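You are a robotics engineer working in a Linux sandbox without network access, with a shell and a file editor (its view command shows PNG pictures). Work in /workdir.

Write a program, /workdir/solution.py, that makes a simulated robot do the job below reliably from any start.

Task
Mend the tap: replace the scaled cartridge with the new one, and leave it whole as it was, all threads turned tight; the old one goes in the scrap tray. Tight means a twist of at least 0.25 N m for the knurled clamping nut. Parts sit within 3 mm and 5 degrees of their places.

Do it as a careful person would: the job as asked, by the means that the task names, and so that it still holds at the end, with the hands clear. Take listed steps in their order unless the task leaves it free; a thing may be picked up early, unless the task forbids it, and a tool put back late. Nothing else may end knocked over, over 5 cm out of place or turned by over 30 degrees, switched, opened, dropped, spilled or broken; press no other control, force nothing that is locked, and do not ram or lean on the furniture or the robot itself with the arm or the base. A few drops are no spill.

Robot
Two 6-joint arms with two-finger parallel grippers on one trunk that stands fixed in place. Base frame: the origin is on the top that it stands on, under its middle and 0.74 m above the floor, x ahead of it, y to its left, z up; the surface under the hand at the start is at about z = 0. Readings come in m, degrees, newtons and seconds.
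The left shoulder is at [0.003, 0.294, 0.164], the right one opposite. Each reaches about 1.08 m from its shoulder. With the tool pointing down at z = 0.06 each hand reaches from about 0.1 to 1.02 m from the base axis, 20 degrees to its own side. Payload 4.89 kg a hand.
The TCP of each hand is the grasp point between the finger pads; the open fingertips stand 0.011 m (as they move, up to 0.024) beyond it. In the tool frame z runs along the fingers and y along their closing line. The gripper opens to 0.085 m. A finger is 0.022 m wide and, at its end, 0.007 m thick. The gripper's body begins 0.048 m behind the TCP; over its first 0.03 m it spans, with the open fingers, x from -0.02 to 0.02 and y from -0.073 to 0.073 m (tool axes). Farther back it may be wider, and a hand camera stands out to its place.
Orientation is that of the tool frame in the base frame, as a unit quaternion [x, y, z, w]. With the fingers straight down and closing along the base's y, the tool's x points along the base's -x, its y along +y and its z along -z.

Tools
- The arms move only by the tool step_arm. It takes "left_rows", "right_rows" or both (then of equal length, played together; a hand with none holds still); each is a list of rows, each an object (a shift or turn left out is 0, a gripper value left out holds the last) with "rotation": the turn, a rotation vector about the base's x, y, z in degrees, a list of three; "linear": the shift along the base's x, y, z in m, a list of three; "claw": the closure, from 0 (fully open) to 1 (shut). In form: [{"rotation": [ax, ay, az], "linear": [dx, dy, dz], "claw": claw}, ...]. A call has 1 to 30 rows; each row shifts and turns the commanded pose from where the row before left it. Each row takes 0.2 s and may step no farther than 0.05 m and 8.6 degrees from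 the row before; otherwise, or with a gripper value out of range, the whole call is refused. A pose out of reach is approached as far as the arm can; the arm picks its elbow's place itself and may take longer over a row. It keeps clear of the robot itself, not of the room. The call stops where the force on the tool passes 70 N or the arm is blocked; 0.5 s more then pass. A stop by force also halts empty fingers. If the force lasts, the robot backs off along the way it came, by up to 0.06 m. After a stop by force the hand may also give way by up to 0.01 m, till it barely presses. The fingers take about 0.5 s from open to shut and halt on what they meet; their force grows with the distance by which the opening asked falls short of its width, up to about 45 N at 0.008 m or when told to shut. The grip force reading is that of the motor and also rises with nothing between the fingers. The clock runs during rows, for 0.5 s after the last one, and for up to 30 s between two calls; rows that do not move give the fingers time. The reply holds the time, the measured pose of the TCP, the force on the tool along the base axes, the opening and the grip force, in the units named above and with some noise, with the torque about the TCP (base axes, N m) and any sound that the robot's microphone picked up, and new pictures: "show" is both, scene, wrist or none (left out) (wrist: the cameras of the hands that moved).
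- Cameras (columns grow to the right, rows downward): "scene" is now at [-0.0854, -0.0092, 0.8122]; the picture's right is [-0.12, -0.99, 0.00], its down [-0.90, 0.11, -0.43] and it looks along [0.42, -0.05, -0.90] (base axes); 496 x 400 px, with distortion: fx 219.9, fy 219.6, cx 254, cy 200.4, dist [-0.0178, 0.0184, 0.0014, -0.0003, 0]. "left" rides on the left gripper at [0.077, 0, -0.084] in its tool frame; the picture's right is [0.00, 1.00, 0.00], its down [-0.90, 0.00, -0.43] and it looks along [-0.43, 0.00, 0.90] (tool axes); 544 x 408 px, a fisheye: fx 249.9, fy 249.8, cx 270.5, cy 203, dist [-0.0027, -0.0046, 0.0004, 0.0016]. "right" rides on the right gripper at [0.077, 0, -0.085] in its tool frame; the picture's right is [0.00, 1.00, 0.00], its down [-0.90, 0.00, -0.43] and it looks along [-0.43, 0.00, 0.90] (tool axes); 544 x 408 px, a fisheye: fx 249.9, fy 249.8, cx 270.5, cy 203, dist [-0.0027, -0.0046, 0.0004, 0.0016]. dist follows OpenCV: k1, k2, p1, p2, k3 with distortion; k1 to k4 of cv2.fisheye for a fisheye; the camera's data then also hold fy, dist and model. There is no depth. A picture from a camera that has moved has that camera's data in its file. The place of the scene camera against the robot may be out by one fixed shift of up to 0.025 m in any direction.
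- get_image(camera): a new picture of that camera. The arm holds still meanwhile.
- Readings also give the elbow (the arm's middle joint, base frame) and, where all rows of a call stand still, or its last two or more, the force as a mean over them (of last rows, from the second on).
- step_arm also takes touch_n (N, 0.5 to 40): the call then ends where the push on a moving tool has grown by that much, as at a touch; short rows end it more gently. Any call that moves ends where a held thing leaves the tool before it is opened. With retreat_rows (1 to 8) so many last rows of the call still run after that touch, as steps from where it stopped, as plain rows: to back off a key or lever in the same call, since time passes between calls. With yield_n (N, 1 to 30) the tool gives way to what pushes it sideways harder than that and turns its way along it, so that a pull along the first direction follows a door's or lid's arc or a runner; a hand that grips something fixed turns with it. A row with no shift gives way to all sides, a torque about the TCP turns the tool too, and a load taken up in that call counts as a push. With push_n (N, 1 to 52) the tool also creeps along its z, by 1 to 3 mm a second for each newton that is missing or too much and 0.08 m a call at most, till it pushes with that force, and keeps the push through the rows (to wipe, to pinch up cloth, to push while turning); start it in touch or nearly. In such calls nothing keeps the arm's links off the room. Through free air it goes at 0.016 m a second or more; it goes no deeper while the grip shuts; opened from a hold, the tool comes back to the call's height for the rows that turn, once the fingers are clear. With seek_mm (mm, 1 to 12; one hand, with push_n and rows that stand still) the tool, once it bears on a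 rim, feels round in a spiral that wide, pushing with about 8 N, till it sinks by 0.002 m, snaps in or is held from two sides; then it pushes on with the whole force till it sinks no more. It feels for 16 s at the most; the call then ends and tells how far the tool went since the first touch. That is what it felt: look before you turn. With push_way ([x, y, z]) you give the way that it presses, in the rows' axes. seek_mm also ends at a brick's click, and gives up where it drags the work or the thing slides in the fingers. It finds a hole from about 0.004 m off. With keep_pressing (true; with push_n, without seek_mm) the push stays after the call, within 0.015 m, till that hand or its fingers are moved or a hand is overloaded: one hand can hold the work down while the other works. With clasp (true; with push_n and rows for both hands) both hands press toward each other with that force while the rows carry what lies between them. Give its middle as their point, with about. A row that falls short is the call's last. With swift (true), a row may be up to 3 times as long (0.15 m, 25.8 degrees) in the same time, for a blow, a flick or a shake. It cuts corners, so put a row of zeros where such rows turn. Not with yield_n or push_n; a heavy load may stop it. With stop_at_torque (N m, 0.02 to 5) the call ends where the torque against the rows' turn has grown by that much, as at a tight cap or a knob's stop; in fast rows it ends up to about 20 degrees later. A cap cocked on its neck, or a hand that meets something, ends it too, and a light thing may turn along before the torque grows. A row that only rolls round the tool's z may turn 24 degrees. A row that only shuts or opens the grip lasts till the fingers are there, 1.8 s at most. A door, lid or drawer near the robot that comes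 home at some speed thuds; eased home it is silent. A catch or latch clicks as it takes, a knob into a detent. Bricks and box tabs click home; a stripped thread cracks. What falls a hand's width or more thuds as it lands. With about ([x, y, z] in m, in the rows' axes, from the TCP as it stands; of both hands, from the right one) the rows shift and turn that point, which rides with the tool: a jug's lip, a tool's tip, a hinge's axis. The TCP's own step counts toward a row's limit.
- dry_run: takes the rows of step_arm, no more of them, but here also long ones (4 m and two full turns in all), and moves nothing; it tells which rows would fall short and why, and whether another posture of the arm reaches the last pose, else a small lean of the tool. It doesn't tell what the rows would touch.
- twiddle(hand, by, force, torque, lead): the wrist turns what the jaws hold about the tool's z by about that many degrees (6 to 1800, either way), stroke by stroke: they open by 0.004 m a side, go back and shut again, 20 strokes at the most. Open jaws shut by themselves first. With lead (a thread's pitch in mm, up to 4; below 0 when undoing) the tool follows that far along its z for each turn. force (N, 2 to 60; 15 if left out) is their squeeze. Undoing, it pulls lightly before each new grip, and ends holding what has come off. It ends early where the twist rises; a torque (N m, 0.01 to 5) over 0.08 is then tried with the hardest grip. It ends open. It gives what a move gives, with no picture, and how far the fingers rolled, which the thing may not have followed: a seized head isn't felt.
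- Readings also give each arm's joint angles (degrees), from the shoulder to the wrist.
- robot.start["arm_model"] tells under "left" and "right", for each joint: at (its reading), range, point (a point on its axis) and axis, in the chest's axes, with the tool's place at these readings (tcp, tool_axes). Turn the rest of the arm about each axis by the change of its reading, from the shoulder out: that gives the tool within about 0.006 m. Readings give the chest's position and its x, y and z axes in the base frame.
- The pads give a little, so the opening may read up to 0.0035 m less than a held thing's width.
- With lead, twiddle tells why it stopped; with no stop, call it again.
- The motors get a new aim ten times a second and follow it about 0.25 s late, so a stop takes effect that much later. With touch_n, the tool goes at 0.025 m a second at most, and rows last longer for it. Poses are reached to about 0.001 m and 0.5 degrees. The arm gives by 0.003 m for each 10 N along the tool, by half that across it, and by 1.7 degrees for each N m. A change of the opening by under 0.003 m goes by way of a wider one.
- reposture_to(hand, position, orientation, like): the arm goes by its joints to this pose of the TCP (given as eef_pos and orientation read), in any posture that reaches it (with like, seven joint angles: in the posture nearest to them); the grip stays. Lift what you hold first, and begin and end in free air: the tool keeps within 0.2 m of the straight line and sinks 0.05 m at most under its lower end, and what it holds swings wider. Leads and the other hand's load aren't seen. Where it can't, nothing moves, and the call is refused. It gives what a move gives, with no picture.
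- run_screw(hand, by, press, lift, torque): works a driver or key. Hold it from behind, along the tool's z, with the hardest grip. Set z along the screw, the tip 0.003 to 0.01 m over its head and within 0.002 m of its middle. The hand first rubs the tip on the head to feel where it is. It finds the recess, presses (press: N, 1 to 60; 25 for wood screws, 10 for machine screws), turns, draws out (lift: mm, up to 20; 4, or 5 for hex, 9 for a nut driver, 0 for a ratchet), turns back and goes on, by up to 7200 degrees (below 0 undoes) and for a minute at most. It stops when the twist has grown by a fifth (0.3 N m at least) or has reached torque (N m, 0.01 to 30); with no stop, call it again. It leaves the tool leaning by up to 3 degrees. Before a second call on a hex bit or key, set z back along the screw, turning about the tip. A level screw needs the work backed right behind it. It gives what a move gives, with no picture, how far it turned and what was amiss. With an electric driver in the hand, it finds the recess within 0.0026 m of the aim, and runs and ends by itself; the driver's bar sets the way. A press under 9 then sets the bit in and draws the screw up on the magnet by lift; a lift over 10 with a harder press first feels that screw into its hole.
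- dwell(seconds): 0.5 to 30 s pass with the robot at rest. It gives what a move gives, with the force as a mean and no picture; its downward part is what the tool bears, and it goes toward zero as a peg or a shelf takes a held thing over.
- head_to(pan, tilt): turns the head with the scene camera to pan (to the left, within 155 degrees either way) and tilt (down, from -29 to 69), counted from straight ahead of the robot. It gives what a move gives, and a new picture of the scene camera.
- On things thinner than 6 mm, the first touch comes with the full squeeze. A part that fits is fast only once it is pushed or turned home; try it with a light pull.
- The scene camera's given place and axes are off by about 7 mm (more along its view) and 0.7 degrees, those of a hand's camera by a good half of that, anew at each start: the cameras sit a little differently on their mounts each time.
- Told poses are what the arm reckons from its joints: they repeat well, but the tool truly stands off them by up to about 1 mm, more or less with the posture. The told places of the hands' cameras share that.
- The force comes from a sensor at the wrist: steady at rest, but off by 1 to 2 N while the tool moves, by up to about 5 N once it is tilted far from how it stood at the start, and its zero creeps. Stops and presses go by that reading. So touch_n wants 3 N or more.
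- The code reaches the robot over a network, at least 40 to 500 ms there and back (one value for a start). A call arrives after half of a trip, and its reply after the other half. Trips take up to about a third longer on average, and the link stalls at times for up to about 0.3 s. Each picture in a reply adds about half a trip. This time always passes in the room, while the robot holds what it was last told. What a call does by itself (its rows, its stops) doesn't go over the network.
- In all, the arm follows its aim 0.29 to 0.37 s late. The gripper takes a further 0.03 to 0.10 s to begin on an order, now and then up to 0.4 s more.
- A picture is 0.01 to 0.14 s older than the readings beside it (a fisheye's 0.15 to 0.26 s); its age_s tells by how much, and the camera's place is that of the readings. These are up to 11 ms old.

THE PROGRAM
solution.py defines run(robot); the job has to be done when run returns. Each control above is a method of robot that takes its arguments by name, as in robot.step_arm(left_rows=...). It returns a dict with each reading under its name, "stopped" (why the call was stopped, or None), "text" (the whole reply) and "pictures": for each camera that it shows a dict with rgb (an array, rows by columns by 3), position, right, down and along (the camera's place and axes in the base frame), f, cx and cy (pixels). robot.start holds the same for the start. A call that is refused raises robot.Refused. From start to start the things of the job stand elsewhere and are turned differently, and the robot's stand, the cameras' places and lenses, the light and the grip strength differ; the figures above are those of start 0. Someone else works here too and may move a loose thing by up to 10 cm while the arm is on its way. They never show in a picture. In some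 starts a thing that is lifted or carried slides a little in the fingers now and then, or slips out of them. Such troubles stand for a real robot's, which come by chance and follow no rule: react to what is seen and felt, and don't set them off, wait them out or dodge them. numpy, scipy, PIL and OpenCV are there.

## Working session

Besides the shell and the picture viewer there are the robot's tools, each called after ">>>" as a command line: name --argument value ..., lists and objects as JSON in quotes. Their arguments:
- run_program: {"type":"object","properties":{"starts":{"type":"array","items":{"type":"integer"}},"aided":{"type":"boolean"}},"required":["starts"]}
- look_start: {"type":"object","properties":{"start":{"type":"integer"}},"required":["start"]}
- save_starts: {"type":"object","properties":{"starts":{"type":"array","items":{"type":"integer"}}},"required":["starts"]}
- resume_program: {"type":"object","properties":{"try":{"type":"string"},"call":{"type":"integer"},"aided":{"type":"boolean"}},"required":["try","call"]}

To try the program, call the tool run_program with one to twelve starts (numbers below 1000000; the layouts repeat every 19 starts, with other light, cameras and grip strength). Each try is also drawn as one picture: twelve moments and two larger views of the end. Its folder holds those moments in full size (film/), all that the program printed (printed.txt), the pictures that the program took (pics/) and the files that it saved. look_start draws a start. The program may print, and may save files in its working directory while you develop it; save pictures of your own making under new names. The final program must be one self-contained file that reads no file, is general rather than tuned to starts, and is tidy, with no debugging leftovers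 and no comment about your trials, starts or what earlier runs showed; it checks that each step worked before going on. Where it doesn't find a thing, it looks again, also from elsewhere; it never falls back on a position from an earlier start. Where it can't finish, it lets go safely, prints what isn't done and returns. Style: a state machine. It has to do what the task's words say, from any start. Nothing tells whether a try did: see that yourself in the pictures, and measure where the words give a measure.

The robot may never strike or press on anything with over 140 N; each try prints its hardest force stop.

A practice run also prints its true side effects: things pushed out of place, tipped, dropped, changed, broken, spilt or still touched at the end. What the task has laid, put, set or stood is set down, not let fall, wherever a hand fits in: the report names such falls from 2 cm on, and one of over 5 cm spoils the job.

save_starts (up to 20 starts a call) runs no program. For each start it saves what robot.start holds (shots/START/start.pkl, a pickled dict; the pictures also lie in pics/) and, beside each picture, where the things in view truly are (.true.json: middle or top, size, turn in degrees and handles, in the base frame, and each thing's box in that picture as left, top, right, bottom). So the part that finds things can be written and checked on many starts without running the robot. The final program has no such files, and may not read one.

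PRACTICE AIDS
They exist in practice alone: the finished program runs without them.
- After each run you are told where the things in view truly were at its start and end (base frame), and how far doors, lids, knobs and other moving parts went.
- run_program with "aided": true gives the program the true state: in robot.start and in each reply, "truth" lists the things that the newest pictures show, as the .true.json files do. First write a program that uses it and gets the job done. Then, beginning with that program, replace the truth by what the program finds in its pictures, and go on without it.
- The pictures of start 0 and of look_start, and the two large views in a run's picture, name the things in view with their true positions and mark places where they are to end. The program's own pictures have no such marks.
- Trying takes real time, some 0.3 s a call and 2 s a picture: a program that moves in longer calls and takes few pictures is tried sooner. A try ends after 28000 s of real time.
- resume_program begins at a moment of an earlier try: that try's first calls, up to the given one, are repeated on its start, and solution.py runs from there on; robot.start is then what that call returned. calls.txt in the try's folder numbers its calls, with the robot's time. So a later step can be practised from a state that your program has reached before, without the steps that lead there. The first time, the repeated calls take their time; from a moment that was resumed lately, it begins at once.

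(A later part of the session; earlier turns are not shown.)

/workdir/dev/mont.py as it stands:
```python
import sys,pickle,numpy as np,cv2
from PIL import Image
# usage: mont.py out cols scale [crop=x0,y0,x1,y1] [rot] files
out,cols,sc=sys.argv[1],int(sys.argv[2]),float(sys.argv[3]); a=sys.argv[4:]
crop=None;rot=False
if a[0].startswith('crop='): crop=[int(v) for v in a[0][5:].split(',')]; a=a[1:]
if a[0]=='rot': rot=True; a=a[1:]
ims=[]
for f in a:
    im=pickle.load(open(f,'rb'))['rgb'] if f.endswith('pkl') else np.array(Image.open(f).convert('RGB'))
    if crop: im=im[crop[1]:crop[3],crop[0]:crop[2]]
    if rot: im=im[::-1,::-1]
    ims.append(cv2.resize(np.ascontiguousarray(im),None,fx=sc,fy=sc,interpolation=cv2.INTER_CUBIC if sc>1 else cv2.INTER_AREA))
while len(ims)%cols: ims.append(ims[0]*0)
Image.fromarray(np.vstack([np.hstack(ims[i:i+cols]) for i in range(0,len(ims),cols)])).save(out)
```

```bash
mkdir -p /workdir/src; cd /workdir
cat > src/a_base.py <<'EOF'
"""Mend a mixer tap: swap its scaled cartridge for the new one and close it up again.

Lengths are in metres and angles in degrees. A pose is a 4 x 4 matrix in the base frame.
A part's own frame has its origin in the middle of its foot and z up along its axis.
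"""
import cv2
import numpy as np
from scipy import ndimage
from scipy.optimize import least_squares
from scipy.spatial.transform import Rotation


class Setback(Exception):
    """A step did not work; the state machine takes stock and tries again."""


class Dropped(Setback):
    """What the hand carried has left the fingers."""


# ---------------------------------------------------------------- poses

X, Y, Z = np.eye(3)


def shift(x=0.0, y=0.0, z=0.0):
    pose = np.eye(4)
    pose[:3, 3] = x, y, z
    return pose


def turn(vector):
    """The pose that turns by a rotation vector."""
    pose = np.eye(4)
    pose[:3, :3] = cv2.Rodrigues(np.radians(np.asarray(vector, float)))[0]
    return pose


def turn_between(first, second):
    return Rotation.from_matrix(second[:3, :3] @ first[:3, :3].T).as_rotvec(degrees=True)


def inverse(pose):
    return np.linalg.inv(pose)


def carry_points(pose, points):
    return np.asarray(points) @ pose[:3, :3].T + pose[:3, 3]


def at_height(pose, z):
    return shift(z=z - pose[2, 3]) @ pose


def length(vector):
    return np.linalg.norm(vector, axis=-1)


def unit(vector):
    return vector / np.maximum(length(vector), 1e-12)[..., None]


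def wrap(angle, period=360.0):
    return (angle + period / 2) % period - period / 2


def bearing(vector):
    return np.degrees(np.arctan2(vector[1], vector[0]))


def lean(pose):
    """How far the pose's z stands off the vertical."""
    return np.degrees(np.arccos(np.clip(pose[2, 2], -1, 1)))


def split_turn(pose):
    """The pose's turn as a yaw about the vertical, followed by a swing about a level axis."""
    axis = np.cross(Z, pose[:3, 2])
    swing = (unit(axis) if length(axis) > 1e-9 else X) * lean(pose)
    return bearing((turn(-swing) @ pose)[:3, 0]), swing


def upright(place, yaw=0.0, z=0.0):
    return shift(place[0], place[1], z) @ turn(Z * yaw)


FINGERS_DOWN = turn(Y * 180)


def hand_down(place, yaw, z):
    return upright(place, yaw, z) @ FINGERS_DOWN
EOF
cat > src/d_hand.py <<'EOF'


# ---------------------------------------------------------------- the arm

FULL_OPENING = 0.085
FULL_SQUEEZE = 0.009


class Hand:
    """One arm: its last readings, the pose that it was last told, and its moves."""

    def __init__(self, robot, side):
        self.robot, self.side = robot, side
        model = robot.start["arm_model"][side]
        self.foot = np.array(model["point"][0][:2])
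        self.side_step = abs(np.dot(np.subtract(model["tcp"], model["point"][0]), model["axis"][1]))
        self.roll_sense = np.sign(model["axis"][0][2])
        self.mount_error = np.eye(4)
        self.least_opening = None
        self.read(robot.start)
        self.aim = self.pose.copy()

    def read(self, reply):
        self.pose = shift(*reply[self.side + "_eef_pos"])
        self.pose[:3, :3] = Rotation.from_quat(reply[self.side + "_orientation"]).as_matrix()
        self.force = np.array(reply[self.side + "_contact_force"])
        self.moment = np.array(reply[self.side + "_moment"])
        self.opening = reply[self.side + "_gripper_width"]
        self.roll = -self.roll_sense * reply[self.side + "_joint angles"][-1]
        self.stopped = reply["stopped"]
        self.text = reply["text"]

    @property
    def place(self):
        return self.pose[:2, 3]

    @property
    def height(self):
        return self.pose[2, 3]

    def middle_yaw(self, place):
        """The yaw of the downward hand at this place when its wrist is in mid range."""
        reach = np.asarray(place[:2]) - self.foot
        aside = np.degrees(np.arcsin(min(1.0, self.side_step / length(reach))))
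        return bearing(reach) - self.roll_sense * aside

    def look(self):
        picture = self.robot.get_image(camera=self.side)["pictures"][self.side]
        return View(picture, self.mount_error, self.pose, self.opening)

    def rows(self, poses, openings=None):
        rows, before = [], self.aim
        for index, pose in enumerate(poses):
            rows.append({"linear": (pose[:3, 3] - before[:3, 3]).tolist(),
                         "rotation": turn_between(before, pose).tolist()})
            if openings is not None:
                rows[-1]["claw"] = float(np.clip(1 - openings[index] / FULL_OPENING, 0, 1))
            before = pose
        return {self.side + "_rows": rows}

    def play(self, poses, openings=None, **options):
        """Step through the poses. Tells whether a stop ended that early."""
        for first in range(0, len(poses), 30):
            batch = poses[first:first + 30]
            widths = None if openings is None else openings[first:first + 30]
            self.read(self.robot.step_arm(**self.rows(batch, widths), **options))
            fell_short = "as far as the arm can" in self.text
            if self.stopped and "row's line" in self.stopped:
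                way = unit(batch[-1][:3, 3] - self.aim[:3, 3])
                self.aim = shift(*way * np.dot(way, self.pose[:3, 3] - self.aim[:3, 3])) @ self.aim
            else:
                self.aim = (self.pose if self.stopped or fell_short else batch[-1]).copy()
            if self.least_opening is not None and (
                    self.opening < self.least_opening or "left the tool" in (self.stopped or "")):
                self.least_opening = None
                raise Dropped("the part left the fingers")
            if fell_short:
                raise Setback("a pose was out of reach")
            if self.stopped:
                return True
        return False

    def line(self, start, goal, step, turn_step, start_roll=None):
        """Poses from start to goal, turning the way round that the wrist's range allows."""
        yaws, swings = zip(*(split_turn(pose @ FINGERS_DOWN) for pose in (start, goal)))
        middles = [self.middle_yaw(pose[:3, 3] - WRIST_BACK * pose[:3, 2]) for pose in (start, goal)]
        near = middles[0] + (start_roll or 0.0)
        yaws = near + wrap(yaws[0] - near), middles[1] + wrap(yaws[1] - middles[1])
        angle = abs(yaws[1] - yaws[0]) + length(swings[1] - swings[0])
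        count = int(np.ceil(max(length(goal[:3, 3] - start[:3, 3]) / step, angle / turn_step, 1e-3)))
        return [shift(*(1 - s) * start[:3, 3] + s * goal[:3, 3])
                @ turn((1 - s) * swings[0] + s * swings[1])
                @ turn(Z * ((1 - s) * yaws[0] + s * yaws[1])) @ FINGERS_DOWN
                for s in np.arange(1, count + 1) / count]

    def move(self, *goals, step=0.04, opening=None):
        """Go through free air by straight lines, with a short rest at each corner."""
        poses, start, roll = [], self.aim, self.roll
        empty = self.least_opening is None
        for goal in goals:
            poses += self.line(start, goal, step, 20.0 if empty else 8.0, roll) + [goal]
            start, roll = goal, None
        openings = None if opening is None else [opening] * len(poses)
        if self.play(poses[:-1], openings, **({"swift": True} if empty else {})):
            raise Setback("the arm was stopped on its way")

    def settle(self, goal, within=0.0004):
        """Work off what the arm's own error leaves between it and the goal."""
        for _ in range(3):
            error, twist = goal[:3, 3] - self.pose[:3, 3], turn_between(self.pose, goal)
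            if length(error[:2]) < within and length(twist) < 0.5:
                break
            aim = turn(0.6 * twist) @ self.aim
            aim[:3, 3] = self.aim[:3, 3] + 0.6 * error
            self.play([aim])

    def nudge(self, x=0.0, y=0.0, z=0.0, rest=2):
        """A small shift, then a rest that gives a steady force reading."""
        self.play([shift(x, y, z) @ self.aim] * (1 + rest))

    def feel(self, travel, force=4.0, step=0.003):
        """Shift slowly by the travel, or until something is touched. Tells whether it was."""
        count = max(1, int(np.ceil(length(travel) / step)))
        return self.play([shift(*travel * (k + 1) / count) @ self.aim for k in range(count)], touch_n=force)

    def twist(self, angle, rise=0.0, step=22.5, **options):
        """Turn about the vertical, anticlockwise as seen from above, while rising."""
        count = max(1, int(np.ceil(abs(angle) / step)))
        return self.play([shift(z=rise * s) @ self.aim @ turn(-Z * angle * s)
                          for s in np.arange(1, count + 1) / count], **options)

    def close_on(self, width, squeeze=FULL_SQUEEZE):
        """Shut gently on a thing of this width. Tells whether such a thing is now held."""
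        openings = list(np.linspace(self.opening, width, 4)[1:]) + [max(0.0, width - squeeze)] * 2
        self.play([self.aim] * len(openings), openings)
        return abs(self.opening - width) < 0.0035

    def open_to(self, opening):
        self.least_opening = None
        self.play([self.aim] * 2, [min(opening, self.opening + 0.003), opening])
EOF
cat > dev/dbg.py <<'EOF'

import pickle
np.set_printoptions(suppress=True, precision=4, linewidth=200)
def say(h, tag=''):
    yaw, sw = split_turn(h.pose @ FINGERS_DOWN)
    extra = [l[:60] for l in h.text.split('\n') if not l.startswith(('left','right_','right j','chest','head','t:','truth'))]
    t = [l for l in h.text.split('\n') if l.startswith('t:')][0][3:]
    print(f"{tag} t{t} p{(h.pose[:3,3]*1000).round(1)} y{yaw:.0f} s{sw[:2].round(1)} f{h.force} mz{h.moment[2]} w{h.opening*1000:.1f}", *[('STOP' if e.startswith('stopped in') else e) for e in extra])
def thing(d, name):
    for o in d.get('truth') or []:
        if name in o['name'] and 'centre' in o: return o
def tell(h, *names, pic=None):
    d = h.robot.get_image(camera=h.side)
    if pic: pickle.dump(dict(d['pictures'][h.side], tool=h.pose, w=h.opening, truth=d.get('truth')), open(pic+'.pkl', 'wb'))
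    for n in names:
        o = thing(d, n)
        print('   ', n, o and (o['centre'], o['yaw'], o['tilt'], o['foot_top_z']))
    return d
EOF
cat > dev/e9.py <<'EOF'
WRIST_BACK=0.242
def run(robot):
    H = Hand(robot,'right'); T=np.array([0.285,-0.1])
    H.move(hand_down(T,-100,0.15),opening=0.06); H.settle(hand_down(T,-100,0.15)); H.move(at_height(H.aim,0.1045),step=0.02); say(H)
    for i in range(6):
        H.close_on(0.0485); say(H,'grip')
        H.twist(290,0.0012+0.0008); H.nudge(z=0.002); say(H,'pull')
        if H.force[2]>-3: break
        H.nudge(z=-0.0028,rest=0); H.open_to(0.06); H.twist(-290)
    for dx,dy,tx,ty,back in [(0,0,0,0,0),(0.0012,0,0,0,0),(0,0.0012,0,0,0),(0,0,0,3,0),(0,0,0,0,1)]:
        print('CASE',dx,dy,tx,ty,back)
        H.move(at_height(H.aim,0.128),step=0.005); say(H,'up')
        g=shift(T[0]+dx,T[1]+dy,0.11)@turn([tx,ty,0])@shift(z=0.018)@turn(Z*(-90 if back else 180))@FINGERS_DOWN
        H.move(g); H.settle(g)
        H.feel(-Z*0.025,step=0.002); say(H,'on'); H.nudge(z=-0.0015); say(H,'push'); tell(H,'nut','scaled')
        if back:
            for k in range(3):
                st=H.twist(90,0,step=15,stop_at_torque=0.25); say(H,' back')
                if st: break
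        tot=0
        for k in range(3):
            y0=H.roll; st=H.twist(-90,-0.0004,step=15,stop_at_torque=0.25); say(H,' fwd'); tot+=y0-H.roll
            if st: break
        H.nudge(z=0.004); say(H,' pull'); tell(H,'nut','scaled')
        H.twist(min(tot+15,170-H.roll),0.0012,stop_at_torque=0.6); H.nudge(z=0.002); say(H,' undone')
        if H.force[2]<-3: break
EOF
cat src/a_base.py src/d_hand.py dev/dbg.py dev/e9.py > solution.py
```

```text
(no output)
```

>>> resume_program --try "runs/005_start0" --call 40 --aided true

```text
start 0: the program crashed; ended at 230 s after 89 calls; force stops 0; side effects: sr tap nut is still touched; picture: runs/012_start0/film.png
truly, at the start (base frame, m): new cartridge middle [0.151, -0.012, 0.035], turned -72.0 degrees; chrome tap cover middle [0.285, -0.1, 0.094], turned -90.0 degrees; spare tap lever middle [0.322, -0.1, 0.13], turned -90.0 degrees; scrap tray top [0.389, 0.093, 0.004], turned -80.0 degrees; tap leaflet middle [0.6, 0.203, 0.133], turned -88.0 degrees; scrap tray middle [0.389, 0.093, 0.014], turned -80.0 degrees
truly, at the end (base frame, m): new cartridge middle [0.151, -0.012, 0.035], turned -72.0 degrees; knurled clamping nut middle [0.285, -0.1, 0.095], turned 7.0 degrees; chrome tap cover middle [0.365, -0.24, 0.014], turned -90.0 degrees; spare tap lever middle [0.384, -0.35, 0.02], turned -90.0 degrees; scaled cartridge middle [0.285, -0.1, 0.093], turned -92.0 degrees; scrap tray top [0.389, 0.093, 0.004], turned -80.0 degrees; scrap tray middle [0.389, 0.093, 0.014], turned -80.0 degrees; tap leaflet middle [0.6, 0.203, 0.133], turned -88.0 degrees
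([0.285, -0.099, 0.104], 68.0, 0, [0.095, 0.112])
    scaled ([0.285, -0.1, 0.093], -93.0, 0, [0.058, 0.128])
 undone t189.5 p[285.1 -98.5 123.1] y-166 s[0.1 0.4] f[ 0.1  0.2 -0.8] mz-0.01 w48.8
CASE 0 0 0 3 0
up t190.7 p[284.8 -98.5 127.9] y-166 s[0.1 0.4] f[ 0.5  0.6 -1.1] mz-0.02 w48.8
on t198.5 p[ 286.7 -100.3  111.9] y-180 s[0.2 3.3] f[0.4 0.1 0.8] mz0.02 w48.8 STOP
push t200.1 p[ 286.7 -100.3  111.9] y-180 s[0.1 3.2] f[-0.6 -0.1  3.5] mz0.01 w48.8
    nut ([0.285, -0.1, 0.096], -22.0, 3, [0.086, 0.106])
    scaled ([0.285, -0.1, 0.093], -92.0, 0, [0.058, 0.128])
 fwd t202.9 p[ 285.5 -100.7  111. ] y90 s[-0.2  2.1] f[-1.3  0.1  1.7] mz0.01 w48.8
 fwd t205.1 p[ 285.2 -100.3  110.2] y1 s[0.4 3.8] f[-3.6 -1.2  4.7] mz0.04 w48.4
 fwd t207.3 p[285.5 -99.8 109. ] y-90 s[0.1 2.4] f[-5.3  1.3  2.6] mz0.06 w48.8
 pull t208.9 p[285.6 -99.9 109.1] y-90 s[0.1 2.8] f[ -0.1   6.9 -11.3] mz0.0 w48.8
    nut ([0.285, -0.1, 0.094], 68.0, 0, [0.085, 0.103])
    scaled ([0.285, -0.1, 0.093], -92.0, 0, [0.058, 0.128])
 undone t214.8 p[ 286.1 -100.3  115.9] y-164 s[0.3 3.2] f[ 0.2  0.1 -0.6] mz0.0 w48.8
CASE 0 0 0 0 1
up t216.3 p[ 286.  -100.3  127.5] y-164 s[0.3 3.2] f[ 0.4  0.1 -0.8] mz0.01 w48.8
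on t224.5 p[284.8 -99.9 112.6] y-90 s[ 0.1 -0.2] f[-1.2  0.2  0.8] mz0.04 w48.4 STOP
push t226.1 p[284.8 -99.9 112.6] y-90 s[ 0.1 -0.2] f[-1.2 -0.7  3.4] mz0.03 w48.4
    nut ([0.285, -0.1, 0.095], 67.0, 0, [0.086, 0.104])
    scaled ([0.285, -0.1, 0.093], -92.0, 0, [0.058, 0.128])
 back t228.0 p[ 284.9 -100.1  112.3] y-86 s[0.2 0.1] f[ 0.9 -0.1 -0.1] mz0.04 w49.5 STOP
Traceback (most recent call last):
  File "solution.py", line 271, in run
    y0=H.roll; st=H.twist(-90,-0.0004,step=15,stop_at_torque=0.25); say(H,' fwd'); tot+=y0-H.roll
                  ~~~~~~~^^^^^^^^^^^^^^^^^^^^^^^^^^^^^^^^^^^^^^^^^
  File "solution.py", line 220, in twist
    return self.play([shift(z=rise * s) @ self.aim @ turn(-Z * angle * s)
           ~~~~~~~~~^^^^^^^^^^^^^^^^^^^^^^^^^^^^^^^^^^^^^^^^^^^^^^^^^^^^^
  File "solution.py", line 169, in play
    raise Setback("a pose was out of reach")
<run_path>.Setback: a pose was out of reach
```

```bash
cd /workdir; R=runs/012_start0; head -c -2900 $R/printed.txt
```

```text
 t69.3 p[285.6 -99.6 104.2] y-100 s[0. 0.] f[ 0.5 -0.2  0.5] mz0.01 w60.5
grip t71.5 p[285.2 -99.4 104.4] y-100 s[0. 0.] f[-1.6 -1.6  4.8] mz0.16 w49.5
pull t76.6 p[ 285.2 -100.   105.8] y-170 s[ 0.1 -0.2] f[-0.1 -1.2 -7.1] mz-0.04 w49.5
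grip t85.3 p[285.2 -99.2 105.9] y-100 s[ 0.2 -0. ] f[1.  1.1 0.6] mz-0.03 w49.5
pull t90.5 p[ 285.7 -100.   107.2] y-170 s[ 0.1 -0.3] f[  0.7   0.3 -12.7] mz0.03 w49.5
grip t98.9 p[285.1 -99.  107.8] y-100 s[0.  0.2] f[-0.6 -0.2  1.1] mz-0.01 w49.1
pull t104.1 p[285.6 -99.9 109.1] y-170 s[ 0.2 -0.4] f[  0.7   0.5 -10.9] mz0.04 w49.1
grip t112.3 p[285.  -99.4 109.8] y-100 s[0.  0.2] f[-0.9 -0.3  0.2] mz-0.01 w48.8
pull t117.5 p[ 285.1 -100.1  114.4] y-170 s[ 0.3 -0.3] f[-0.1 -0.5 -1.1] mz-0.01 w48.8
CASE 0 0 0 0 0
up t119.3 p[ 285.  -100.   130.5] y-170 s[ 0.3 -0.3] f[-0.2  0.2 -1.4] mz-0.02 w48.8
on t124.9 p[ 285.3 -100.2  110.8] y180 s[ 0.1 -0.5] f[-1.1 -0.3  0.8] mz0.0 w48.8 STOP
push t126.5 p[ 285.3 -100.2  110.8] y180 s[ 0.1 -0.5] f[-1.1 -0.4  3.1] mz-0.01 w48.8
    nut ([0.285, -0.1, 0.095], -21.0, 0, [0.086, 0.104])
    scaled ([0.285, -0.1, 0.093], -90.0, 0, [0.058, 0.128])
 fwd t129.2 p[ 284.9 -100.5  110.5] y90 s[-0.6 -0.1] f[-1.8 -3.9  4.3] mz0.05 w48.8
 fwd t131.4 p[ 284.4 -100.   110.1] y-0 s[-0.2  0.2] f[-4.1 -0.1  6.5] mz0.05 w48.8
 fwd t133.7 p[284.8 -99.5 109.5] y-90 s[0.2 0.2] f[-4.  -0.8  6.9] mz0.04 w48.8
 pull t135.2 p[284.8 -99.5 109.5] y-90 s[0.2 0.2] f[ 0.2  0.6 -5.4] mz0.03 w48.8
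    nut ([0.285, -0.1, 0.094], 69.0, 0, [0.085, 0.102])
    scaled ([0.285, -0.1, 0.093], -90.0, 0, [0.058, 0.128])
 undone t141.0 p[ 285.2 -100.1  115. ] y-166 s[ 0.2 -0.3] f[-0.2  0.  -0.8] mz0.0 w48.8
CASE 0.0012 0 0 0 0
up t142.6 p[285.5 -99.5 127.7] y-166 s[ 0.2 -0.4] f[-0.1  0.5 -0.7] mz-0.02 w48.8
on t150.4 p[ 285.5 -100.1  110.9] y180 s[0.2 0.1] f[-0.6  0.4  0.4] mz0.0 w48.8 STOP
push t152.0 p[ 285.5 -100.1  110.9] y180 s[0.2 0.1] f[-1.   0.1  3.3] mz0.0 w48.8
    nut ([0.285, -0.1, 0.095], -22.0, 0, [0.086, 0.104])
    scaled ([0.285, -0.1, 0.093], -90.0, 0, [0.058, 0.128])
 fwd t154.8 p[ 285.  -100.7  110.7] y90 s[-0.2 -0.1] f[-6.1 -3.3  4.8] mz0.05 w48.8
 fwd t157.1 p[ 284.5 -100.1  110.4] y-0 s[0.  0.5] f[-7.3  0.   7.9] mz0.06 w48.8
 fwd t159.4 p[285.1 -99.2 110. ] y-90 s[0.2 0.2] f[-5.3 -0.5  5.8] mz0.04 w48.8
 pull t161.1 p[285.1 -99.2 110. ] y-90 s[0.2 0.2] f[-2.6  1.2 -4.5] mz0.04 w48.8
    nut ([0.285, -0.1, 0.094], 68.0, 0, [0.085, 0.103])
    scaled ([0.285, -0.1, 0.093], -90.0, 0, [0.058, 0.128])
 undone t166.9 p[285.7 -99.8 115.4] y-165 s[0.1 0.4] f[ 0.5 -0.3 -0.4] mz0.0 w48.8
CASE 0 0.0012 0 0 0
up t168.5 p[285.7 -99.9 128. ] y-165 s[0.1 0.4] f[ 0.3 -0.2 -0.8] mz-0.02 w48.8
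on t173.3 p[285.4 -98.6 118.6] y180 s[0.2 0.2] f[-0.3  0.1 -0.6] mz0.0 w48.8 STOP
push t174.9 p[285.3 -98.8 117.6] y180 s[0.1 0.2] f[-0.2 -0.5 -0.8] mz0.0 w48.8
    nut ([0.285, -0.099, 0.101], -22.0, 0, [0.093, 0
```

```bash
cd /workdir
cat > dev/e10.py <<'EOF'
WRIST_BACK=0.242
def run(robot):
    H = Hand(robot,'right'); L=Hand(robot,'left')
    n=[0]
    def pic(name):
        n[0]+=1
        return tell(H,pic=f'{n[0]:02d}_{name}')
    def where(d,name):
        o=thing(d,name); c=np.array(o['centre'][:2]); yaw=o['yaw']+90
        if name=='lever': c=c-0.037*np.array([np.cos(np.radians(yaw)),np.sin(np.radians(yaw))])
        return upright(c,yaw,o['foot_top_z'][0])
    T=np.array(thing(robot.start,'cover')['centre'][:2])
    L.move(at_height(L.aim,0.5), hand_down([0.42,0.29],0,0.62))
    H.move(hand_down([0.28,-0.2],0,0.42)); pic('survey')
    d=robot.get_image(camera='scene'); pickle.dump(dict(d['pictures']['scene'],truth=d['truth']),open('00_scene.pkl','wb'))
    H.move(hand_down([0.28,0.05],0,0.36)); pic('survey')
    for dx,dy,yaw,z in [(0,0,0,0.27),(0,0,-90,0.18),(0,0,0,0.18),(0,0,90,0.18),(0,0,180,0.18),(0.03,0.05,150,0.26)]:
        H.move(hand_down(T+[dx,dy],yaw,z)); pic('cal')
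    H.move(shift(T[0]+0.03,T[1],0.2)@turn(Y*25)@FINGERS_DOWN); pic('cal')
    G={'lever':(shift(0.037,0,0.03)@FINGERS_DOWN,0.0195,0.1105),'cover':(shift(z=0.021)@FINGERS_DOWN,0.0566,0.0802),'nut':(shift(z=0.0225)@FINGERS_DOWN,0.0488,0.082),
       'scaled':(shift(z=0.075)@FINGERS_DOWN,0.0101,0.058),'new':(shift(z=0.075)@FINGERS_DOWN,0.0101,0.058)}
    def take(name,P):
        g=P@G[name][0]
        H.move(shift(z=0.05)@g,opening=G[name][1]+0.018); H.settle(shift(z=0.05)@g); pic('pre_'+name)
        H.move(shift(z=-0.05)@H.aim,step=0.015); ok=H.close_on(G[name][1]); say(H,'grip '+name); H.least_opening=G[name][1]-0.005
    def put(name,place,z=0.):
        g=upright(place,0,z)@G[name][0]
        H.move(at_height(g,H.aim[2,3]),shift(z=0.03)@g); d=pic('carry_'+name)
        H.feel(-Z*0.04,step=0.004); say(H,'set'); H.open_to(G[name][1]+0.02); H.move(shift(z=0.07)@H.aim,opening=0.085); pic('put_'+name)
        H.move(at_height(H.aim,0.19))
    def fetch(name,P):
        H.move(at_height(H.aim,0.19),hand_down(P[:2,3],90,0.19),opening=0.085); P=where(pic('far_'+name),name)
        H.move(hand_down(P[:2,3],90,G[name][0][2,3]+0.07)); P=where(pic('near_'+name),name)
        yaw=split_turn(P)[0]
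        if name=='new': yaw=110+wrap(yaw-110,90); off=wrap(yaw-split_turn(P)[0]-45,180)+45
        elif name=='nut': yaw=170; off=180
        elif name=='cover': yaw=0; off=0
        else: off=0
        take(name,upright(P[:2,3],yaw)); pic('grip_'+name)
        g=upright(T,off,0.135 if name!='new' else 0.105)@G[name][0]
        H.move(at_height(H.aim,g[2,3]+0.02),shift(z=0.02)@g); say(H,'over')
        H.move(shift(z=0.008)@g); H.settle(shift(z=0.008)@g); pic('held_'+name); return g
    def push(name):
        H.feel(-Z*0.08,step=0.004); say(H,'on'); H.feel(-Z*0.03,step=0.002,force=6); say(H,'on')
        for k in range(3 if name in('lever','cover') else 1): H.nudge(z=-0.0018); say(H,'push')
        tell(H,name)
    for name,spot in (('lever',T+[0.12,-0.33]),('cover',T+[0.03,-0.29])):
        take(name,upright(T,0,G[name][2])); pic('grip_'+name)
        H.move(shift(z=0.15-G[name][2])@H.aim,step=0.01); say(H,'off'); put(name,spot)
    take('nut',upright(T,-100,0.082))
    for i in range(6):
        H.twist(290,0.0012+0.0008); H.nudge(z=0.002)
        if H.force[2]>-3: break
        H.nudge(z=-0.0028,rest=0); H.open_to(0.06); H.twist(-290); H.close_on(0.0488)
    say(H,f'free {i}'); H.least_opening=0.04
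    H.move(at_height(H.aim,0.17),step=0.01); put('nut',T+[0.0,-0.19])
    take('scaled',upright(T,0,0.058)); pic('grip_scaled'); H.move(shift(z=0.06)@H.aim,step=0.01)
    H.move(hand_down(thing(robot.start,'tray')['centre'],0,0.19)); d=pic('tray')
    put('scaled',thing(d,'tray')['centre'],0.004)
    fetch('new',where(robot.start,'new')); push('new'); H.nudge(z=0.0015,rest=0); H.open_to(0.03); H.move(at_height(H.aim,0.17),opening=0.085); pic('in_new')
    fetch('nut',upright(T+[0,-0.19])); push('nut')
    for i in range(7):
        st=H.twist(-280,-0.0012,step=15,stop_at_torque=0.2)
        if i==0: H.nudge(z=0.004); say(H,'pull'); H.nudge(z=-0.002,rest=0)
        if st: break
        H.open_to(0.06); H.twist(280); H.close_on(0.0488)
    say(H,f'stop {i}')
    for k in range(10):
        H.play([H.aim@turn(Z*1.5)]*3); say(H,' tight')
        if H.moment[2]>0.45: break
    H.open_to(0.06); H.move(at_height(H.aim,0.17),opening=0.085); pic('in_nut')
    for name,spot in (('cover',T+[0.03,-0.29]),('lever',T+[0.12,-0.33])):
        fetch(name,upright(spot)); push(name)
        H.nudge(z=H.force[2]*0.0003); say(H,'ease')
        H.nudge(z=0.001); say(H,'pull')
        H.open_to(G[name][1]+0.02); H.move(at_height(H.aim,0.19),opening=0.085); pic('in_'+name)
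EOF
cat src/a_base.py src/d_hand.py dev/dbg.py dev/e10.py > solution.py
```

```text
(no output)
```

>>> run_program --starts '[2,5,11,17]' --aided true

```text
start 2: the program ran to its end; ended at 314 s after 215 calls; force stops 0; side effects: none; picture: runs/013_start2/film.png
truly, at the start (base frame, m): new cartridge middle [0.228, 0.158, 0.035], turned 179.0 degrees; chrome tap cover middle [0.285, -0.05, 0.094], turned -90.0 degrees; spare tap lever middle [0.322, -0.05, 0.13], turned -90.0 degrees; scrap tray top [0.375, 0.155, 0.004], turned -111.0 degrees; tap leaflet middle [0.588, 0.197, 0.133], turned -87.0 degrees; scrap tray middle [0.375, 0.155, 0.014], turned -111.0 degrees
truly, at the end (base frame, m): new cartridge middle [0.285, -0.05, 0.093], turned 90.0 degrees; chrome tap cover middle [0.285, -0.05, 0.094], turned -90.0 degrees; spare tap lever middle [0.322, -0.05, 0.13], turned -90.0 degrees; scaled cartridge middle [0.375, 0.155, 0.039], turned -90.0 degrees; scrap tray top [0.375, 0.155, 0.004], turned -111.0 degrees; scrap tray middle [0.375, 0.155, 0.014], turned -111.0 degrees; tap leaflet middle [0.588, 0.197, 0.133], turned -87.0 degrees
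0.3  0. ] f[0.  0.3 3. ] mz0.02 w10.1
    new ([0.285, -0.05, 0.093], 90.0, 0, [0.058, 0.128])
grip nut t188.8 p[ 284.5 -239.5   22. ] y170 s[-0.3  0.1] f[-0.3 -0.1  2.3] mz0.0 w49.7
over t191.8 p[285.3 -49.1 176.8] y180 s[ 0.2 -0. ] f[ 0.3  0.  -0.3] mz0.0 w49.7
on t199.6 p[284.8 -49.7 111.3] y180 s[ 0.2 -0.1] f[-0.3  0.   0.9] mz-0.02 w49.7 STOP
on t201.0 p[284.9 -49.8 108.5] y180 s[ 0.2 -0.1] f[-0.3 -0.2  1.4] mz0.01 w49.7 STOP
push t202.4 p[284.9 -49.8 108.5] y180 s[ 0.2 -0.1] f[-0.4 -0.3  4. ] mz0.0 w49.7
    nut ([0.285, -0.05, 0.095], 168.0, 0, [0.086, 0.104])
pull t208.5 p[284.9 -50.1 107.1] y-100 s[0.4 0. ] f[-0.2  1.2 -5. ] mz0.01 w49.7
stop 3 t243.0 p[285.2 -49.4 101.9] y-93 s[0.3 0.2] f[0.2 0.1 1.4] mz-0.09 w49.1 STOP
 tight t244.3 p[285.2 -49.3 101.9] y-93 s[0.3 0.2] f[0.3 0.9 1.4] mz0.45 w49.1
 tight t245.7 p[285.2 -49.3 101.8] y-94 s[0.2 0.1] f[-1.2 -1.   2.2] mz0.48 w49.1
grip cover t259.2 p[ 315.7 -341.3   20.8] y0 s[ 0.3 -0.1] f[0.1 0.5 1.7] mz0.01 w56.3
over t262.9 p[284.8 -50.6 176.1] y0 s[0.3 0. ] f[0.2 0.1 0.5] mz0.0 w56.3
on t271.2 p[285.6 -49.7 101. ] y-0 s[ 0.2 -0. ] f[ 0.4  0.5 -1.3] mz0.02 w56.3 heard: snap STOP
on t272.4 p[285.6 -49.7 101. ] y-0 s[ 0.2 -0. ] f[0.5 0.1 1.4] mz0.01 w56.3 STOP
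push t273.8 p[285.5 -49.7 101. ] y-0 s[ 0.2 -0.1] f[ 2.2 -0.8  6.3] mz0.01 w56.3
push t275.1 p[285.5 -49.7 101.1] y-0 s[ 0.2 -0.1] f[ 1.8 -1.4  8.9] mz-0.03 w56.3
push t276.5 p[285.5 -49.7 101.1] y-0 s[ 0.2 -0.1] f[ 0.8 -2.7 14.1] mz-0.01 w56.3
    cover ([0.285, -0.05, 0.094], -90.0, 0, [0.08, 0.109])
ease t278.1 p[285.5 -49.7 101.1] y-0 s[ 0.2 -0.1] f[ 3.3 -0.8  3.5] mz-0.01 w56.3
pull t279.4 p[285.4 -49.7 101.1] y-0 s[ 0.2 -0.1] f[ 3.9 -0.1  0.6] mz0.01 w56.3
grip lever t292.3 p[ 441.4 -379.8   29.6] y0 s[ 0.  -0.2] f[0.1 0.5 1.4] mz0.01 w19.6
over t296.1 p[322.2 -49.9 184.9] y0 s[ 0.1 -0.2] f[-0.3  0.4 -0.8] mz0.0 w19.6
on t302.8 p[321.7 -49.5 140.2] y0 s[ 0.1 -0.2] f[0.  2.  0.1] mz0.03 w19.6 heard: snap STOP
on t304.1 p[321.7 -49.5 140.2] y0 s[ 0.1 -0.2] f[ 0.5 -0.1  2. ] mz0.02 w19.6 STOP
push t305.4 p[321.7 -49.5 140.2] y0 s[ 0.1 -0.2] f[-0.2 -0.1  3.9] mz0.03 w19.6
push t306.8 p[321.7 -49.5 140.2] y0 s[ 0.1 -0.2] f[-1.  -1.2  9.1] mz0.04 w19.6
push t308.2 p[321.7 -49.5 140.2] y0 s[ 0.1 -0.2] f[-2.1 -2.4 14.3] mz0.02 w19.6
    lever ([0.322, -0.05, 0.13], -90.0, 0, [0.11, 0.151])
ease t309.7 p[321.7 -49.5 140.2] y0 s[ 0.1 -0.2] f[-0.1 -0.3  4. ] mz0.03 w19.6
pull t311.1 p[321.7 -49.5 140.2] y0 s[ 0.1 -0.2] f[0.7 0.2 1.6] mz0.02 w19.6

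start 5: the program crashed; ended at 53 s after 44 calls; force stops 0; side effects: sr tap cover is still touched; picture: runs/013_start5/film.png
truly, at the start (base frame, m): new cartridge middle [0.343, 0.006, 0.035], turned -42.0 degrees; chrome tap cover middle [0.235, -0.1, 0.094], turned -90.0 degrees; spare tap lever middle [0.272, -0.1, 0.13], turned -90.0 degrees; scrap tray top [0.226, 0.182, 0.004], turned -66.0 degrees; tap leaflet middle [0.548, 0.152, 0.133], turned -89.0 degrees
truly, at the end (base frame, m): new cartridge middle [0.343, 0.006, 0.035], turned -42.0 degrees; knurled clamping nut middle [0.235, -0.1, 0.09], turned -90.0 degrees; chrome tap cover middle [0.265, -0.391, 0.084], turned -90.0 degrees; spare tap lever middle [0.393, -0.431, 0.02], turned -90.0 degrees; scaled cartridge middle [0.235, -0.1, 0.093], turned -90.0 degrees; scrap tray top [0.226, 0.182, 0.004], turned -66.0 degrees
grip lever t28.2 p[ 271.8 -100.3  140.4] y-0 s[-0.2  0.1] f[-0.3 -5.6  1.1] mz0.01 w19.6
off t29.9 p[271.5 -99.9 180.3] y-0 s[-0.1  0. ] f[ 0.  -0.1 -1.4] mz0.0 w19.6 heard: pop
set t36.1 p[ 392.6 -430.7   30. ] y0 s[-0.   0.1] f[ 0.4 -0.3  1.1] mz0.01 w19.6 STOP
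grip cover t47.9 p[ 235.4 -100.5  101.3] y0 s[-0.   0.1] f[-1.5 -1.2  3.7] mz-0.03 w56.3
off t50.1 p[ 235.1 -100.6  170.7] y0 s[0.1 0.1] f[-0.4 -0.4 -0.1] mz-0.04 w56.3 heard: pop
Traceback (most recent call last):
  File "solution.py", line 298, in run
    H.move(shift(z=0.15-G[name][2])@H.aim,step=0.01); say(H,'off'); put(name,spot)
                                                                    ~~~^^^^^^^^^^^
  File "solution.py", line 277, in put
    H.move(at_height(g,H.aim[2,3]),shift(z=0.03)@g); d=pic('carry_'+name)
    ~~~~~~^^^^^^^^^^^^^^^^^^^^^^^^^^^^^^^^^^^^^^^^^
  File "solution.py", line 195, in move
    if self.play(poses[:-1], openings, **({"swift": True} if empty else {})):
       ~~~~~~~~~^^^^^^^^^^^^^^^^^^^^^^^^^^^^^^^^^^^^^^^^^^^^^^^^^^^^^^^^^^^^
  File "solution.py", line 169, in play
    raise Setback("a pose was out of reach")
<run_path>.Setback: a pose was out of reach

start 11: the program crashed; ended at 54 s after 43 calls; force stops 0; side effects: sr tap cover is still touched; picture: runs/013_start11/film.png
truly, at the start (base frame, m): new cartridge middle [0.132, -0.138, 0.035], turned 141.0 degrees; chrome tap cover middle [0.235, -0.05, 0.094], turned -90.0 degrees; spare tap lever middle [0.272, -0.05, 0.13], turned -90.0 degrees; scrap tray top [0.336, 0.143, 0.004], turned -128.0 degrees; tap leaflet middle [0.563, 0.07, 0.133], turned -82.0 degrees; scrap tray middle [0.336, 0.143, 0.014], turned -128.0 degrees
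truly, at the end (base frame, m): new cartridge middle [0.132, -0.138, 0.035], turned 141.0 degrees; knurled clamping nut middle [0.235, -0.05, 0.09], turned -90.0 degrees; chrome tap cover middle [0.265, -0.341, 0.081], turned -90.0 degrees; spare tap lever middle [0.392, -0.381, 0.02], turned -90.0 degrees; scaled cartridge middle [0.235, -0.05, 0.093], turned -90.0 degrees; scrap tray top [0.336, 0.143, 0.004], turned -128.0 degrees
grip lever t28.8 p[271.7 -50.1 140.9] y-0 s[ 0.1 -0. ] f[-0.4  0.7  0.7] mz0.03 w19.8
off t30.5 p[271.6 -50.3 179.9] y0 s[ 0.  -0.1] f[-0.5  0.6 -1.4] mz-0.01 w19.8 heard: pop
set t36.8 p[ 391.7 -380.8   30.5] y-0 s[ 0.1 -0.1] f[0.4 0.3 0.3] mz0.02 w19.8 STOP
grip cover t48.9 p[235.3 -50.1 102. ] y-0 s[ 0.1 -0.1] f[-0.7  0.5  0.6] mz0.02 w56.2
off t51.3 p[235.  -50.5 171.3] y-0 s[ 0.1 -0.1] f[-0.9  0.1  0.2] mz-0.01 w56.2 heard: pop
Traceback (most recent call last):
  File "solution.py", line 298, in run
    H.move(shift(z=0.15-G[name][2])@H.aim,step=0.01); say(H,'off'); put(name,spot)
                                                                    ~~~^^^^^^^^^^^
  File "solution.py", line 277, in put
    H.move(at_height(g,H.aim[2,3]),shift(z=0.03)@g); d=pic('carry_'+name)
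    ~~~~~~^^^^^^^^^^^^^^^^^^^^^^^^^^^^^^^^^^^^^^^^^
  File "solution.py", line 195, in move
    if self.play(poses[:-1], openings, **({"swift": True} if empty else {})):
       ~~~~~~~~~^^^^^^^^^^^^^^^^^^^^^^^^^^^^^^^^^^^^^^^^^^^^^^^^^^^^^^^^^^^^
  File "solution.py", line 169, in play
    raise Setback("a pose was out of reach")
<run_path>.Setback: a pose was out of reach

start 17: the program crashed; ended at 60 s after 48 calls; force stops 0; side effects: sr tap cover is still touched; picture: runs/013_start17/film.png
truly, at the start (base frame, m): new cartridge middle [0.104, 0.088, 0.035], turned -52.0 degrees; chrome tap cover middle [0.235, 0.0, 0.094], turned -90.0 degrees; spare tap lever middle [0.272, 0.0, 0.13], turned -90.0 degrees; scrap tray top [0.264, 0.318, 0.004], turned -95.0 degrees; tap leaflet middle [0.534, 0.135, 0.133], turned -79.0 degrees
truly, at the end (base frame, m): new cartridge middle [0.104, 0.088, 0.035], turned -52.0 degrees; knurled clamping nut middle [0.235, 0.0, 0.09], turned -90.0 degrees; chrome tap cover middle [0.264, -0.29, 0.029], turned -90.0 degrees; spare tap lever middle [0.391, -0.331, 0.02], turned -90.0 degrees; scaled cartridge middle [0.235, 0.0, 0.093], turned -90.0 degrees; scrap tray top [0.264, 0.318, 0.004], turned -95.0 degrees
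grip lever t30.2 p[271.9  -0.1 140.9] y0 s[0. 0.] f[0.1 0.  0.5] mz0.0 w19.6
off t31.9 p[271.6  -0.5 179.9] y0 s[0. 0.] f[ 0.6 -0.8 -2.1] mz-0.02 w19.6 heard: pop
set t38.1 p[ 391.8 -330.6   29.9] y0 s[0. 0.] f[ 0.5 -0.3 -0.4] mz0.02 w19.6 STOP
grip cover t52.3 p[235.1  -0.1 101.4] y-0 s[0.2 0.2] f[-1.1 -0.3  0.4] mz-0.03 w56.3
off t54.6 p[235.   -0.1 171.5] y-0 s[0.2 0.1] f[-0.2 -0.3 -0.5] mz-0.01 w56.3 heard: pop
Traceback (most recent call last):
  File "solution.py", line 298, in run
    H.move(shift(z=0.15-G[name][2])@H.aim,step=0.01); say(H,'off'); put(name,spot)
                                                                    ~~~^^^^^^^^^^^
  File "solution.py", line 278, in put
    H.feel(-Z*0.04,step=0.004); say(H,'set'); H.open_to(G[name][1]+0.02); H.move(shift(z=0.07)@H.aim,opening=0.085); pic('put_'+name)
    ~~~~~~^^^^^^^^^^^^^^^^^^^^
  File "solution.py", line 215, in feel
    return self.play([shift(*travel * (k + 1) / count) @ self.aim for k in range(count)], touch_n=force)
           ~~~~~~~~~^^^^^^^^^^^^^^^^^^^^^^^^^^^^^^^^^^^^^^^^^^^^^^^^^^^^^^^^^^^^^^^^^^^^^^^^^^^^^^^^^^^^
  File "solution.py", line 169, in play
    raise Setback("a pose was out of reach")
<run_path>.Setback: a pose was out of reach
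```

```bash
cd /workdir; ls -l --time-style=full-iso runs/013_start*/film.png runs/013_start*/01_survey.pkl | cut -c40-; head -14 runs/013_start2/printed.txt; ls runs/013_start2/*.pkl | xargs -n1 basename | tr '\n' ' '; python3 - <<'EOF'
import pickle
for i in (0,2,5,11,17):
    s=pickle.load(open(f'/workdir/shots/{i}/start.pkl','rb')); print(i,[s['arm_model'][h]['point'][0] for h in('left','right')])
EOF
python3 dev/mont.py v1.png 4 0.8 runs/013_start{2,5,11,17}/01_survey.pkl runs/013_start{2,5,11,17}/02_survey.pkl
```

```text
2-23 11:51:27.175881961 +0000 runs/013_start11/01_survey.pkl
1-01 00:00:00.000000000 +0000 runs/013_start11/film.png
2-23 11:51:27.542545891 +0000 runs/013_start17/01_survey.pkl
1-01 00:00:00.000000000 +0000 runs/013_start17/film.png
2-23 11:51:25.833778151 +0000 runs/013_start2/01_survey.pkl
1-01 00:00:00.000000000 +0000 runs/013_start2/film.png
2-23 11:51:26.193371919 +0000 runs/013_start5/01_survey.pkl
1-01 00:00:00.000000000 +0000 runs/013_start5/film.png
grip lever t29.4 p[321.6 -49.6 140.3] y0 s[-0.1 -0.3] f[0.1 1.3 1.2] mz-0.12 w19.6
off t31.1 p[321.5 -49.9 179.8] y0 s[-0.1 -0.3] f[ 0.5  0.9 -1.2] mz-0.02 w19.6 heard: pop
set t37.5 p[ 441.8 -379.8   29.6] y0 s[-0.   0.1] f[0.9 0.5 1.1] mz0.01 w19.6 STOP
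grip cover t48.8 p[285.4 -50.5 101.4] y-0 s[0.2 0.2] f[0.3 0.4 1. ] mz-0.01 w56.3 heard: pop
off t51.2 p[285.4 -49.8 171.3] y-0 s[0.2 0.2] f[-0.8  0.4  0.5] mz-0.03 w56.3
set t57.3 p[ 315.5 -340.8   21.2] y0 s[-0.1  0.1] f[0.1 0.7 1.6] mz-0.01 w56.3 STOP
grip nut t68.5 p[285.1 -50.4 105.2] y-100 s[ 0.2 -0. ] f[-1.6 -0.4  3.3] mz0.12 w49.7
free 3 t111.8 p[285.2 -50.1 114.2] y-170 s[ 0.1 -0.1] f[-0.6  0.9  0.1] mz-0.02 w48.8
set t122.9 p[ 285.2 -239.9   24.1] y0 s[-0.2  0.2] f[ 0.4 -0.1  1.5] mz0.02 w48.8 STOP
grip scaled t133.4 p[284.8 -50.2 133.1] y-0 s[0.3 0.1] f[-0.3  0.5  0.7] mz-0.01 w10.1
set t142.3 p[374.8 154.8  79.1] y-0 s[0. 0.] f[0.3 0.5 1.4] mz0.0 w10.1 STOP
grip new t156.2 p[228.2 158.2  75.2] y89 s[-0.  -0.2] f[ 0.3 -0.1  1.4] mz0.03 w10.1
over t160.6 p[284.6 -49.8 199.4] y0 s[-0.3 -0. ] f[0.5 0.6 1.4] mz0.0 w10.1
on t166.9 p[285.4 -50.2 164.3] y-0 s[-0.3  0. ] f[0.3 0.4 1.1] mz-0.01 w10.1 STOP
00_scene.pkl 01_survey.pkl 02_survey.pkl 03_cal.pkl 04_cal.pkl 05_cal.pkl 06_cal.pkl 07_cal.pkl 08_cal.pkl 09_cal.pkl 10_pre_lever.pkl 11_grip_lever.pkl 12_carry_lever.pkl 13_put_lever.pkl 14_pre_cover.pkl 15_grip_cover.pkl 16_carry_cover.pkl 17_put_cover.pkl 18_pre_nut.pkl 19_carry_nut.pkl 20_put_nut.pkl 21_pre_scaled.pkl 22_grip_scaled.pkl 23_tray.pkl 24_carry_scaled.pkl 25_put_scaled.pkl 26_far_new.pkl 27_near_new.pkl 28_pre_new.pkl 29_grip_new.pkl 30_held_new.pkl 31_in_new.pkl 32_far_nut.pkl 33_near_nut.pkl 34_pre_nut.pkl 35_grip_nut.pkl 36_held_nut.pkl 37_in_nut.pkl 38_far_cover.pkl 39_near_cover.pkl 40_pre_cover.pkl 41_grip_cover.pkl 42_held_cover.pkl 43_in_cover.pkl 44_far_lever.pkl 45_near_lever.pkl 46_pre_lever.pkl 47_grip_lever.pkl 48_held_lever.pkl 49_in_lever.pkl 0 [[0.06, 0.42, 0.0], [0.06, -0.42, 0.0]]
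2 [[0.06, 0.42, 0.0], [0.06, -0.42, 0.0]]
5 [[0.06, 0.42, 0.0], [0.06, -0.42, 0.0]]
11 [[0.06, 0.42, 0.0], [0.06, -0.42, 0.0]]
17 [[0.06, 0.42, 0.0], [0.06, -0.42, 0.0]]
```

View /workdir/v1.png

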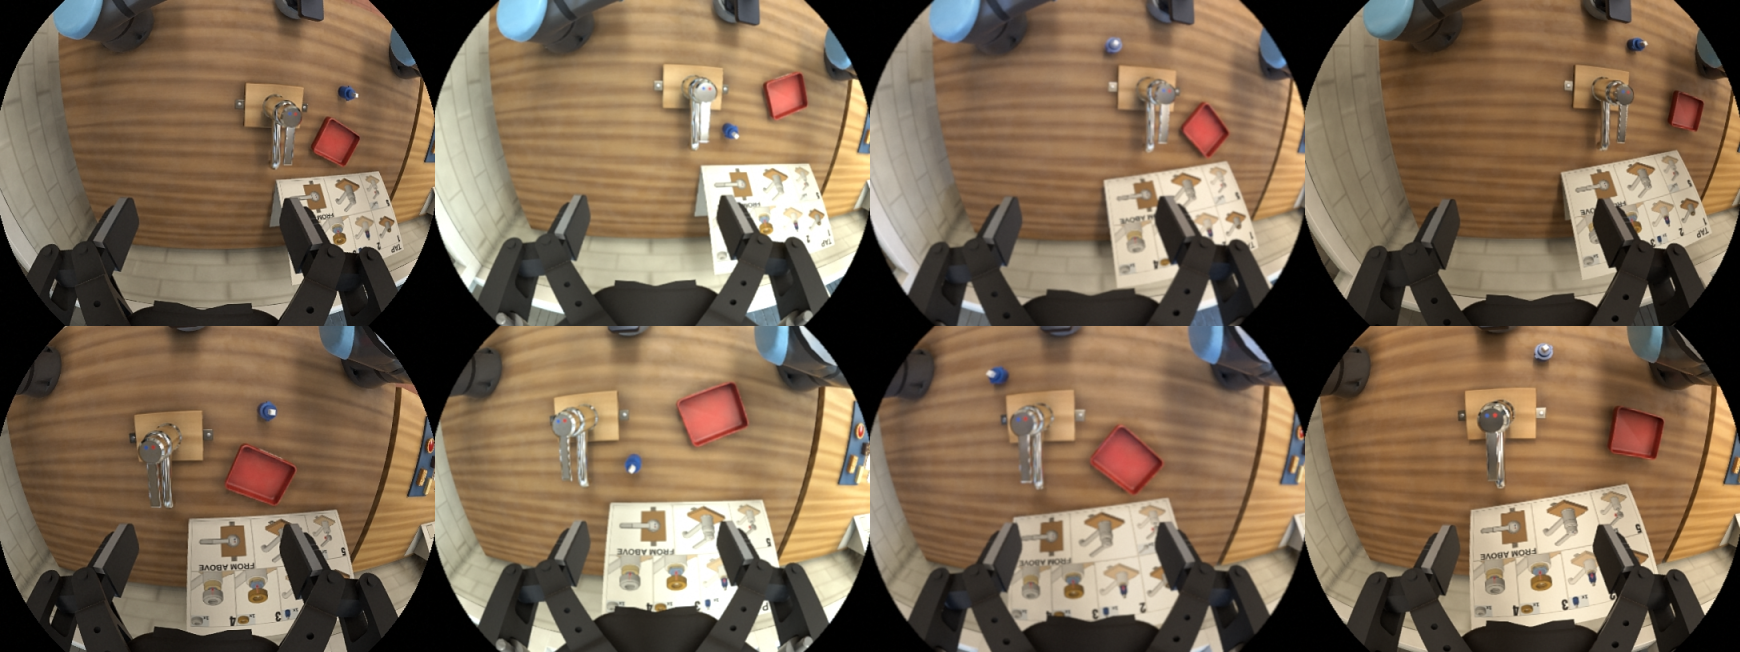

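```bash
cd /workdir
python3 - <<'EOF'
s=open('/workdir/dev/e10.py').read()
s=s.replace("T+[0.12,-0.33]","np.array([0.45,-0.45])").replace("T+[0.03,-0.29]","np.array([0.41,-0.35])").replace("T+[0.0,-0.19]","np.array([0.335,-0.28])").replace("T+[0,-0.19]","np.array([0.335,-0.28])")
s=s.replace("def run(robot):","def job(robot):")
s=s.replace("H.feel(-Z*0.08,step=0.004); say(H,'on'); H.feel(-Z*0.03,step=0.002,force=6)","H.feel(-Z*0.08,step=0.004); say(H,'on'); H.feel(-Z*0.045,step=0.002,force=6)")
open('/workdir/dev/e10.py','w').write(s)
EOF
cat > dev/tail.py <<'EOF'

def run(robot):
    import contextlib, traceback
    with open('log.txt','w') as f, contextlib.redirect_stdout(f):
        try: job(robot); err=''
        except Exception as e:
            traceback.print_exc(file=f); err=repr(e)
    print(''.join(open('log.txt').readlines()[-1:]) if not err else err)
EOF
cat src/a_base.py src/d_hand.py dev/dbg.py dev/e10.py dev/tail.py > solution.py
```

```text
(no output)
```

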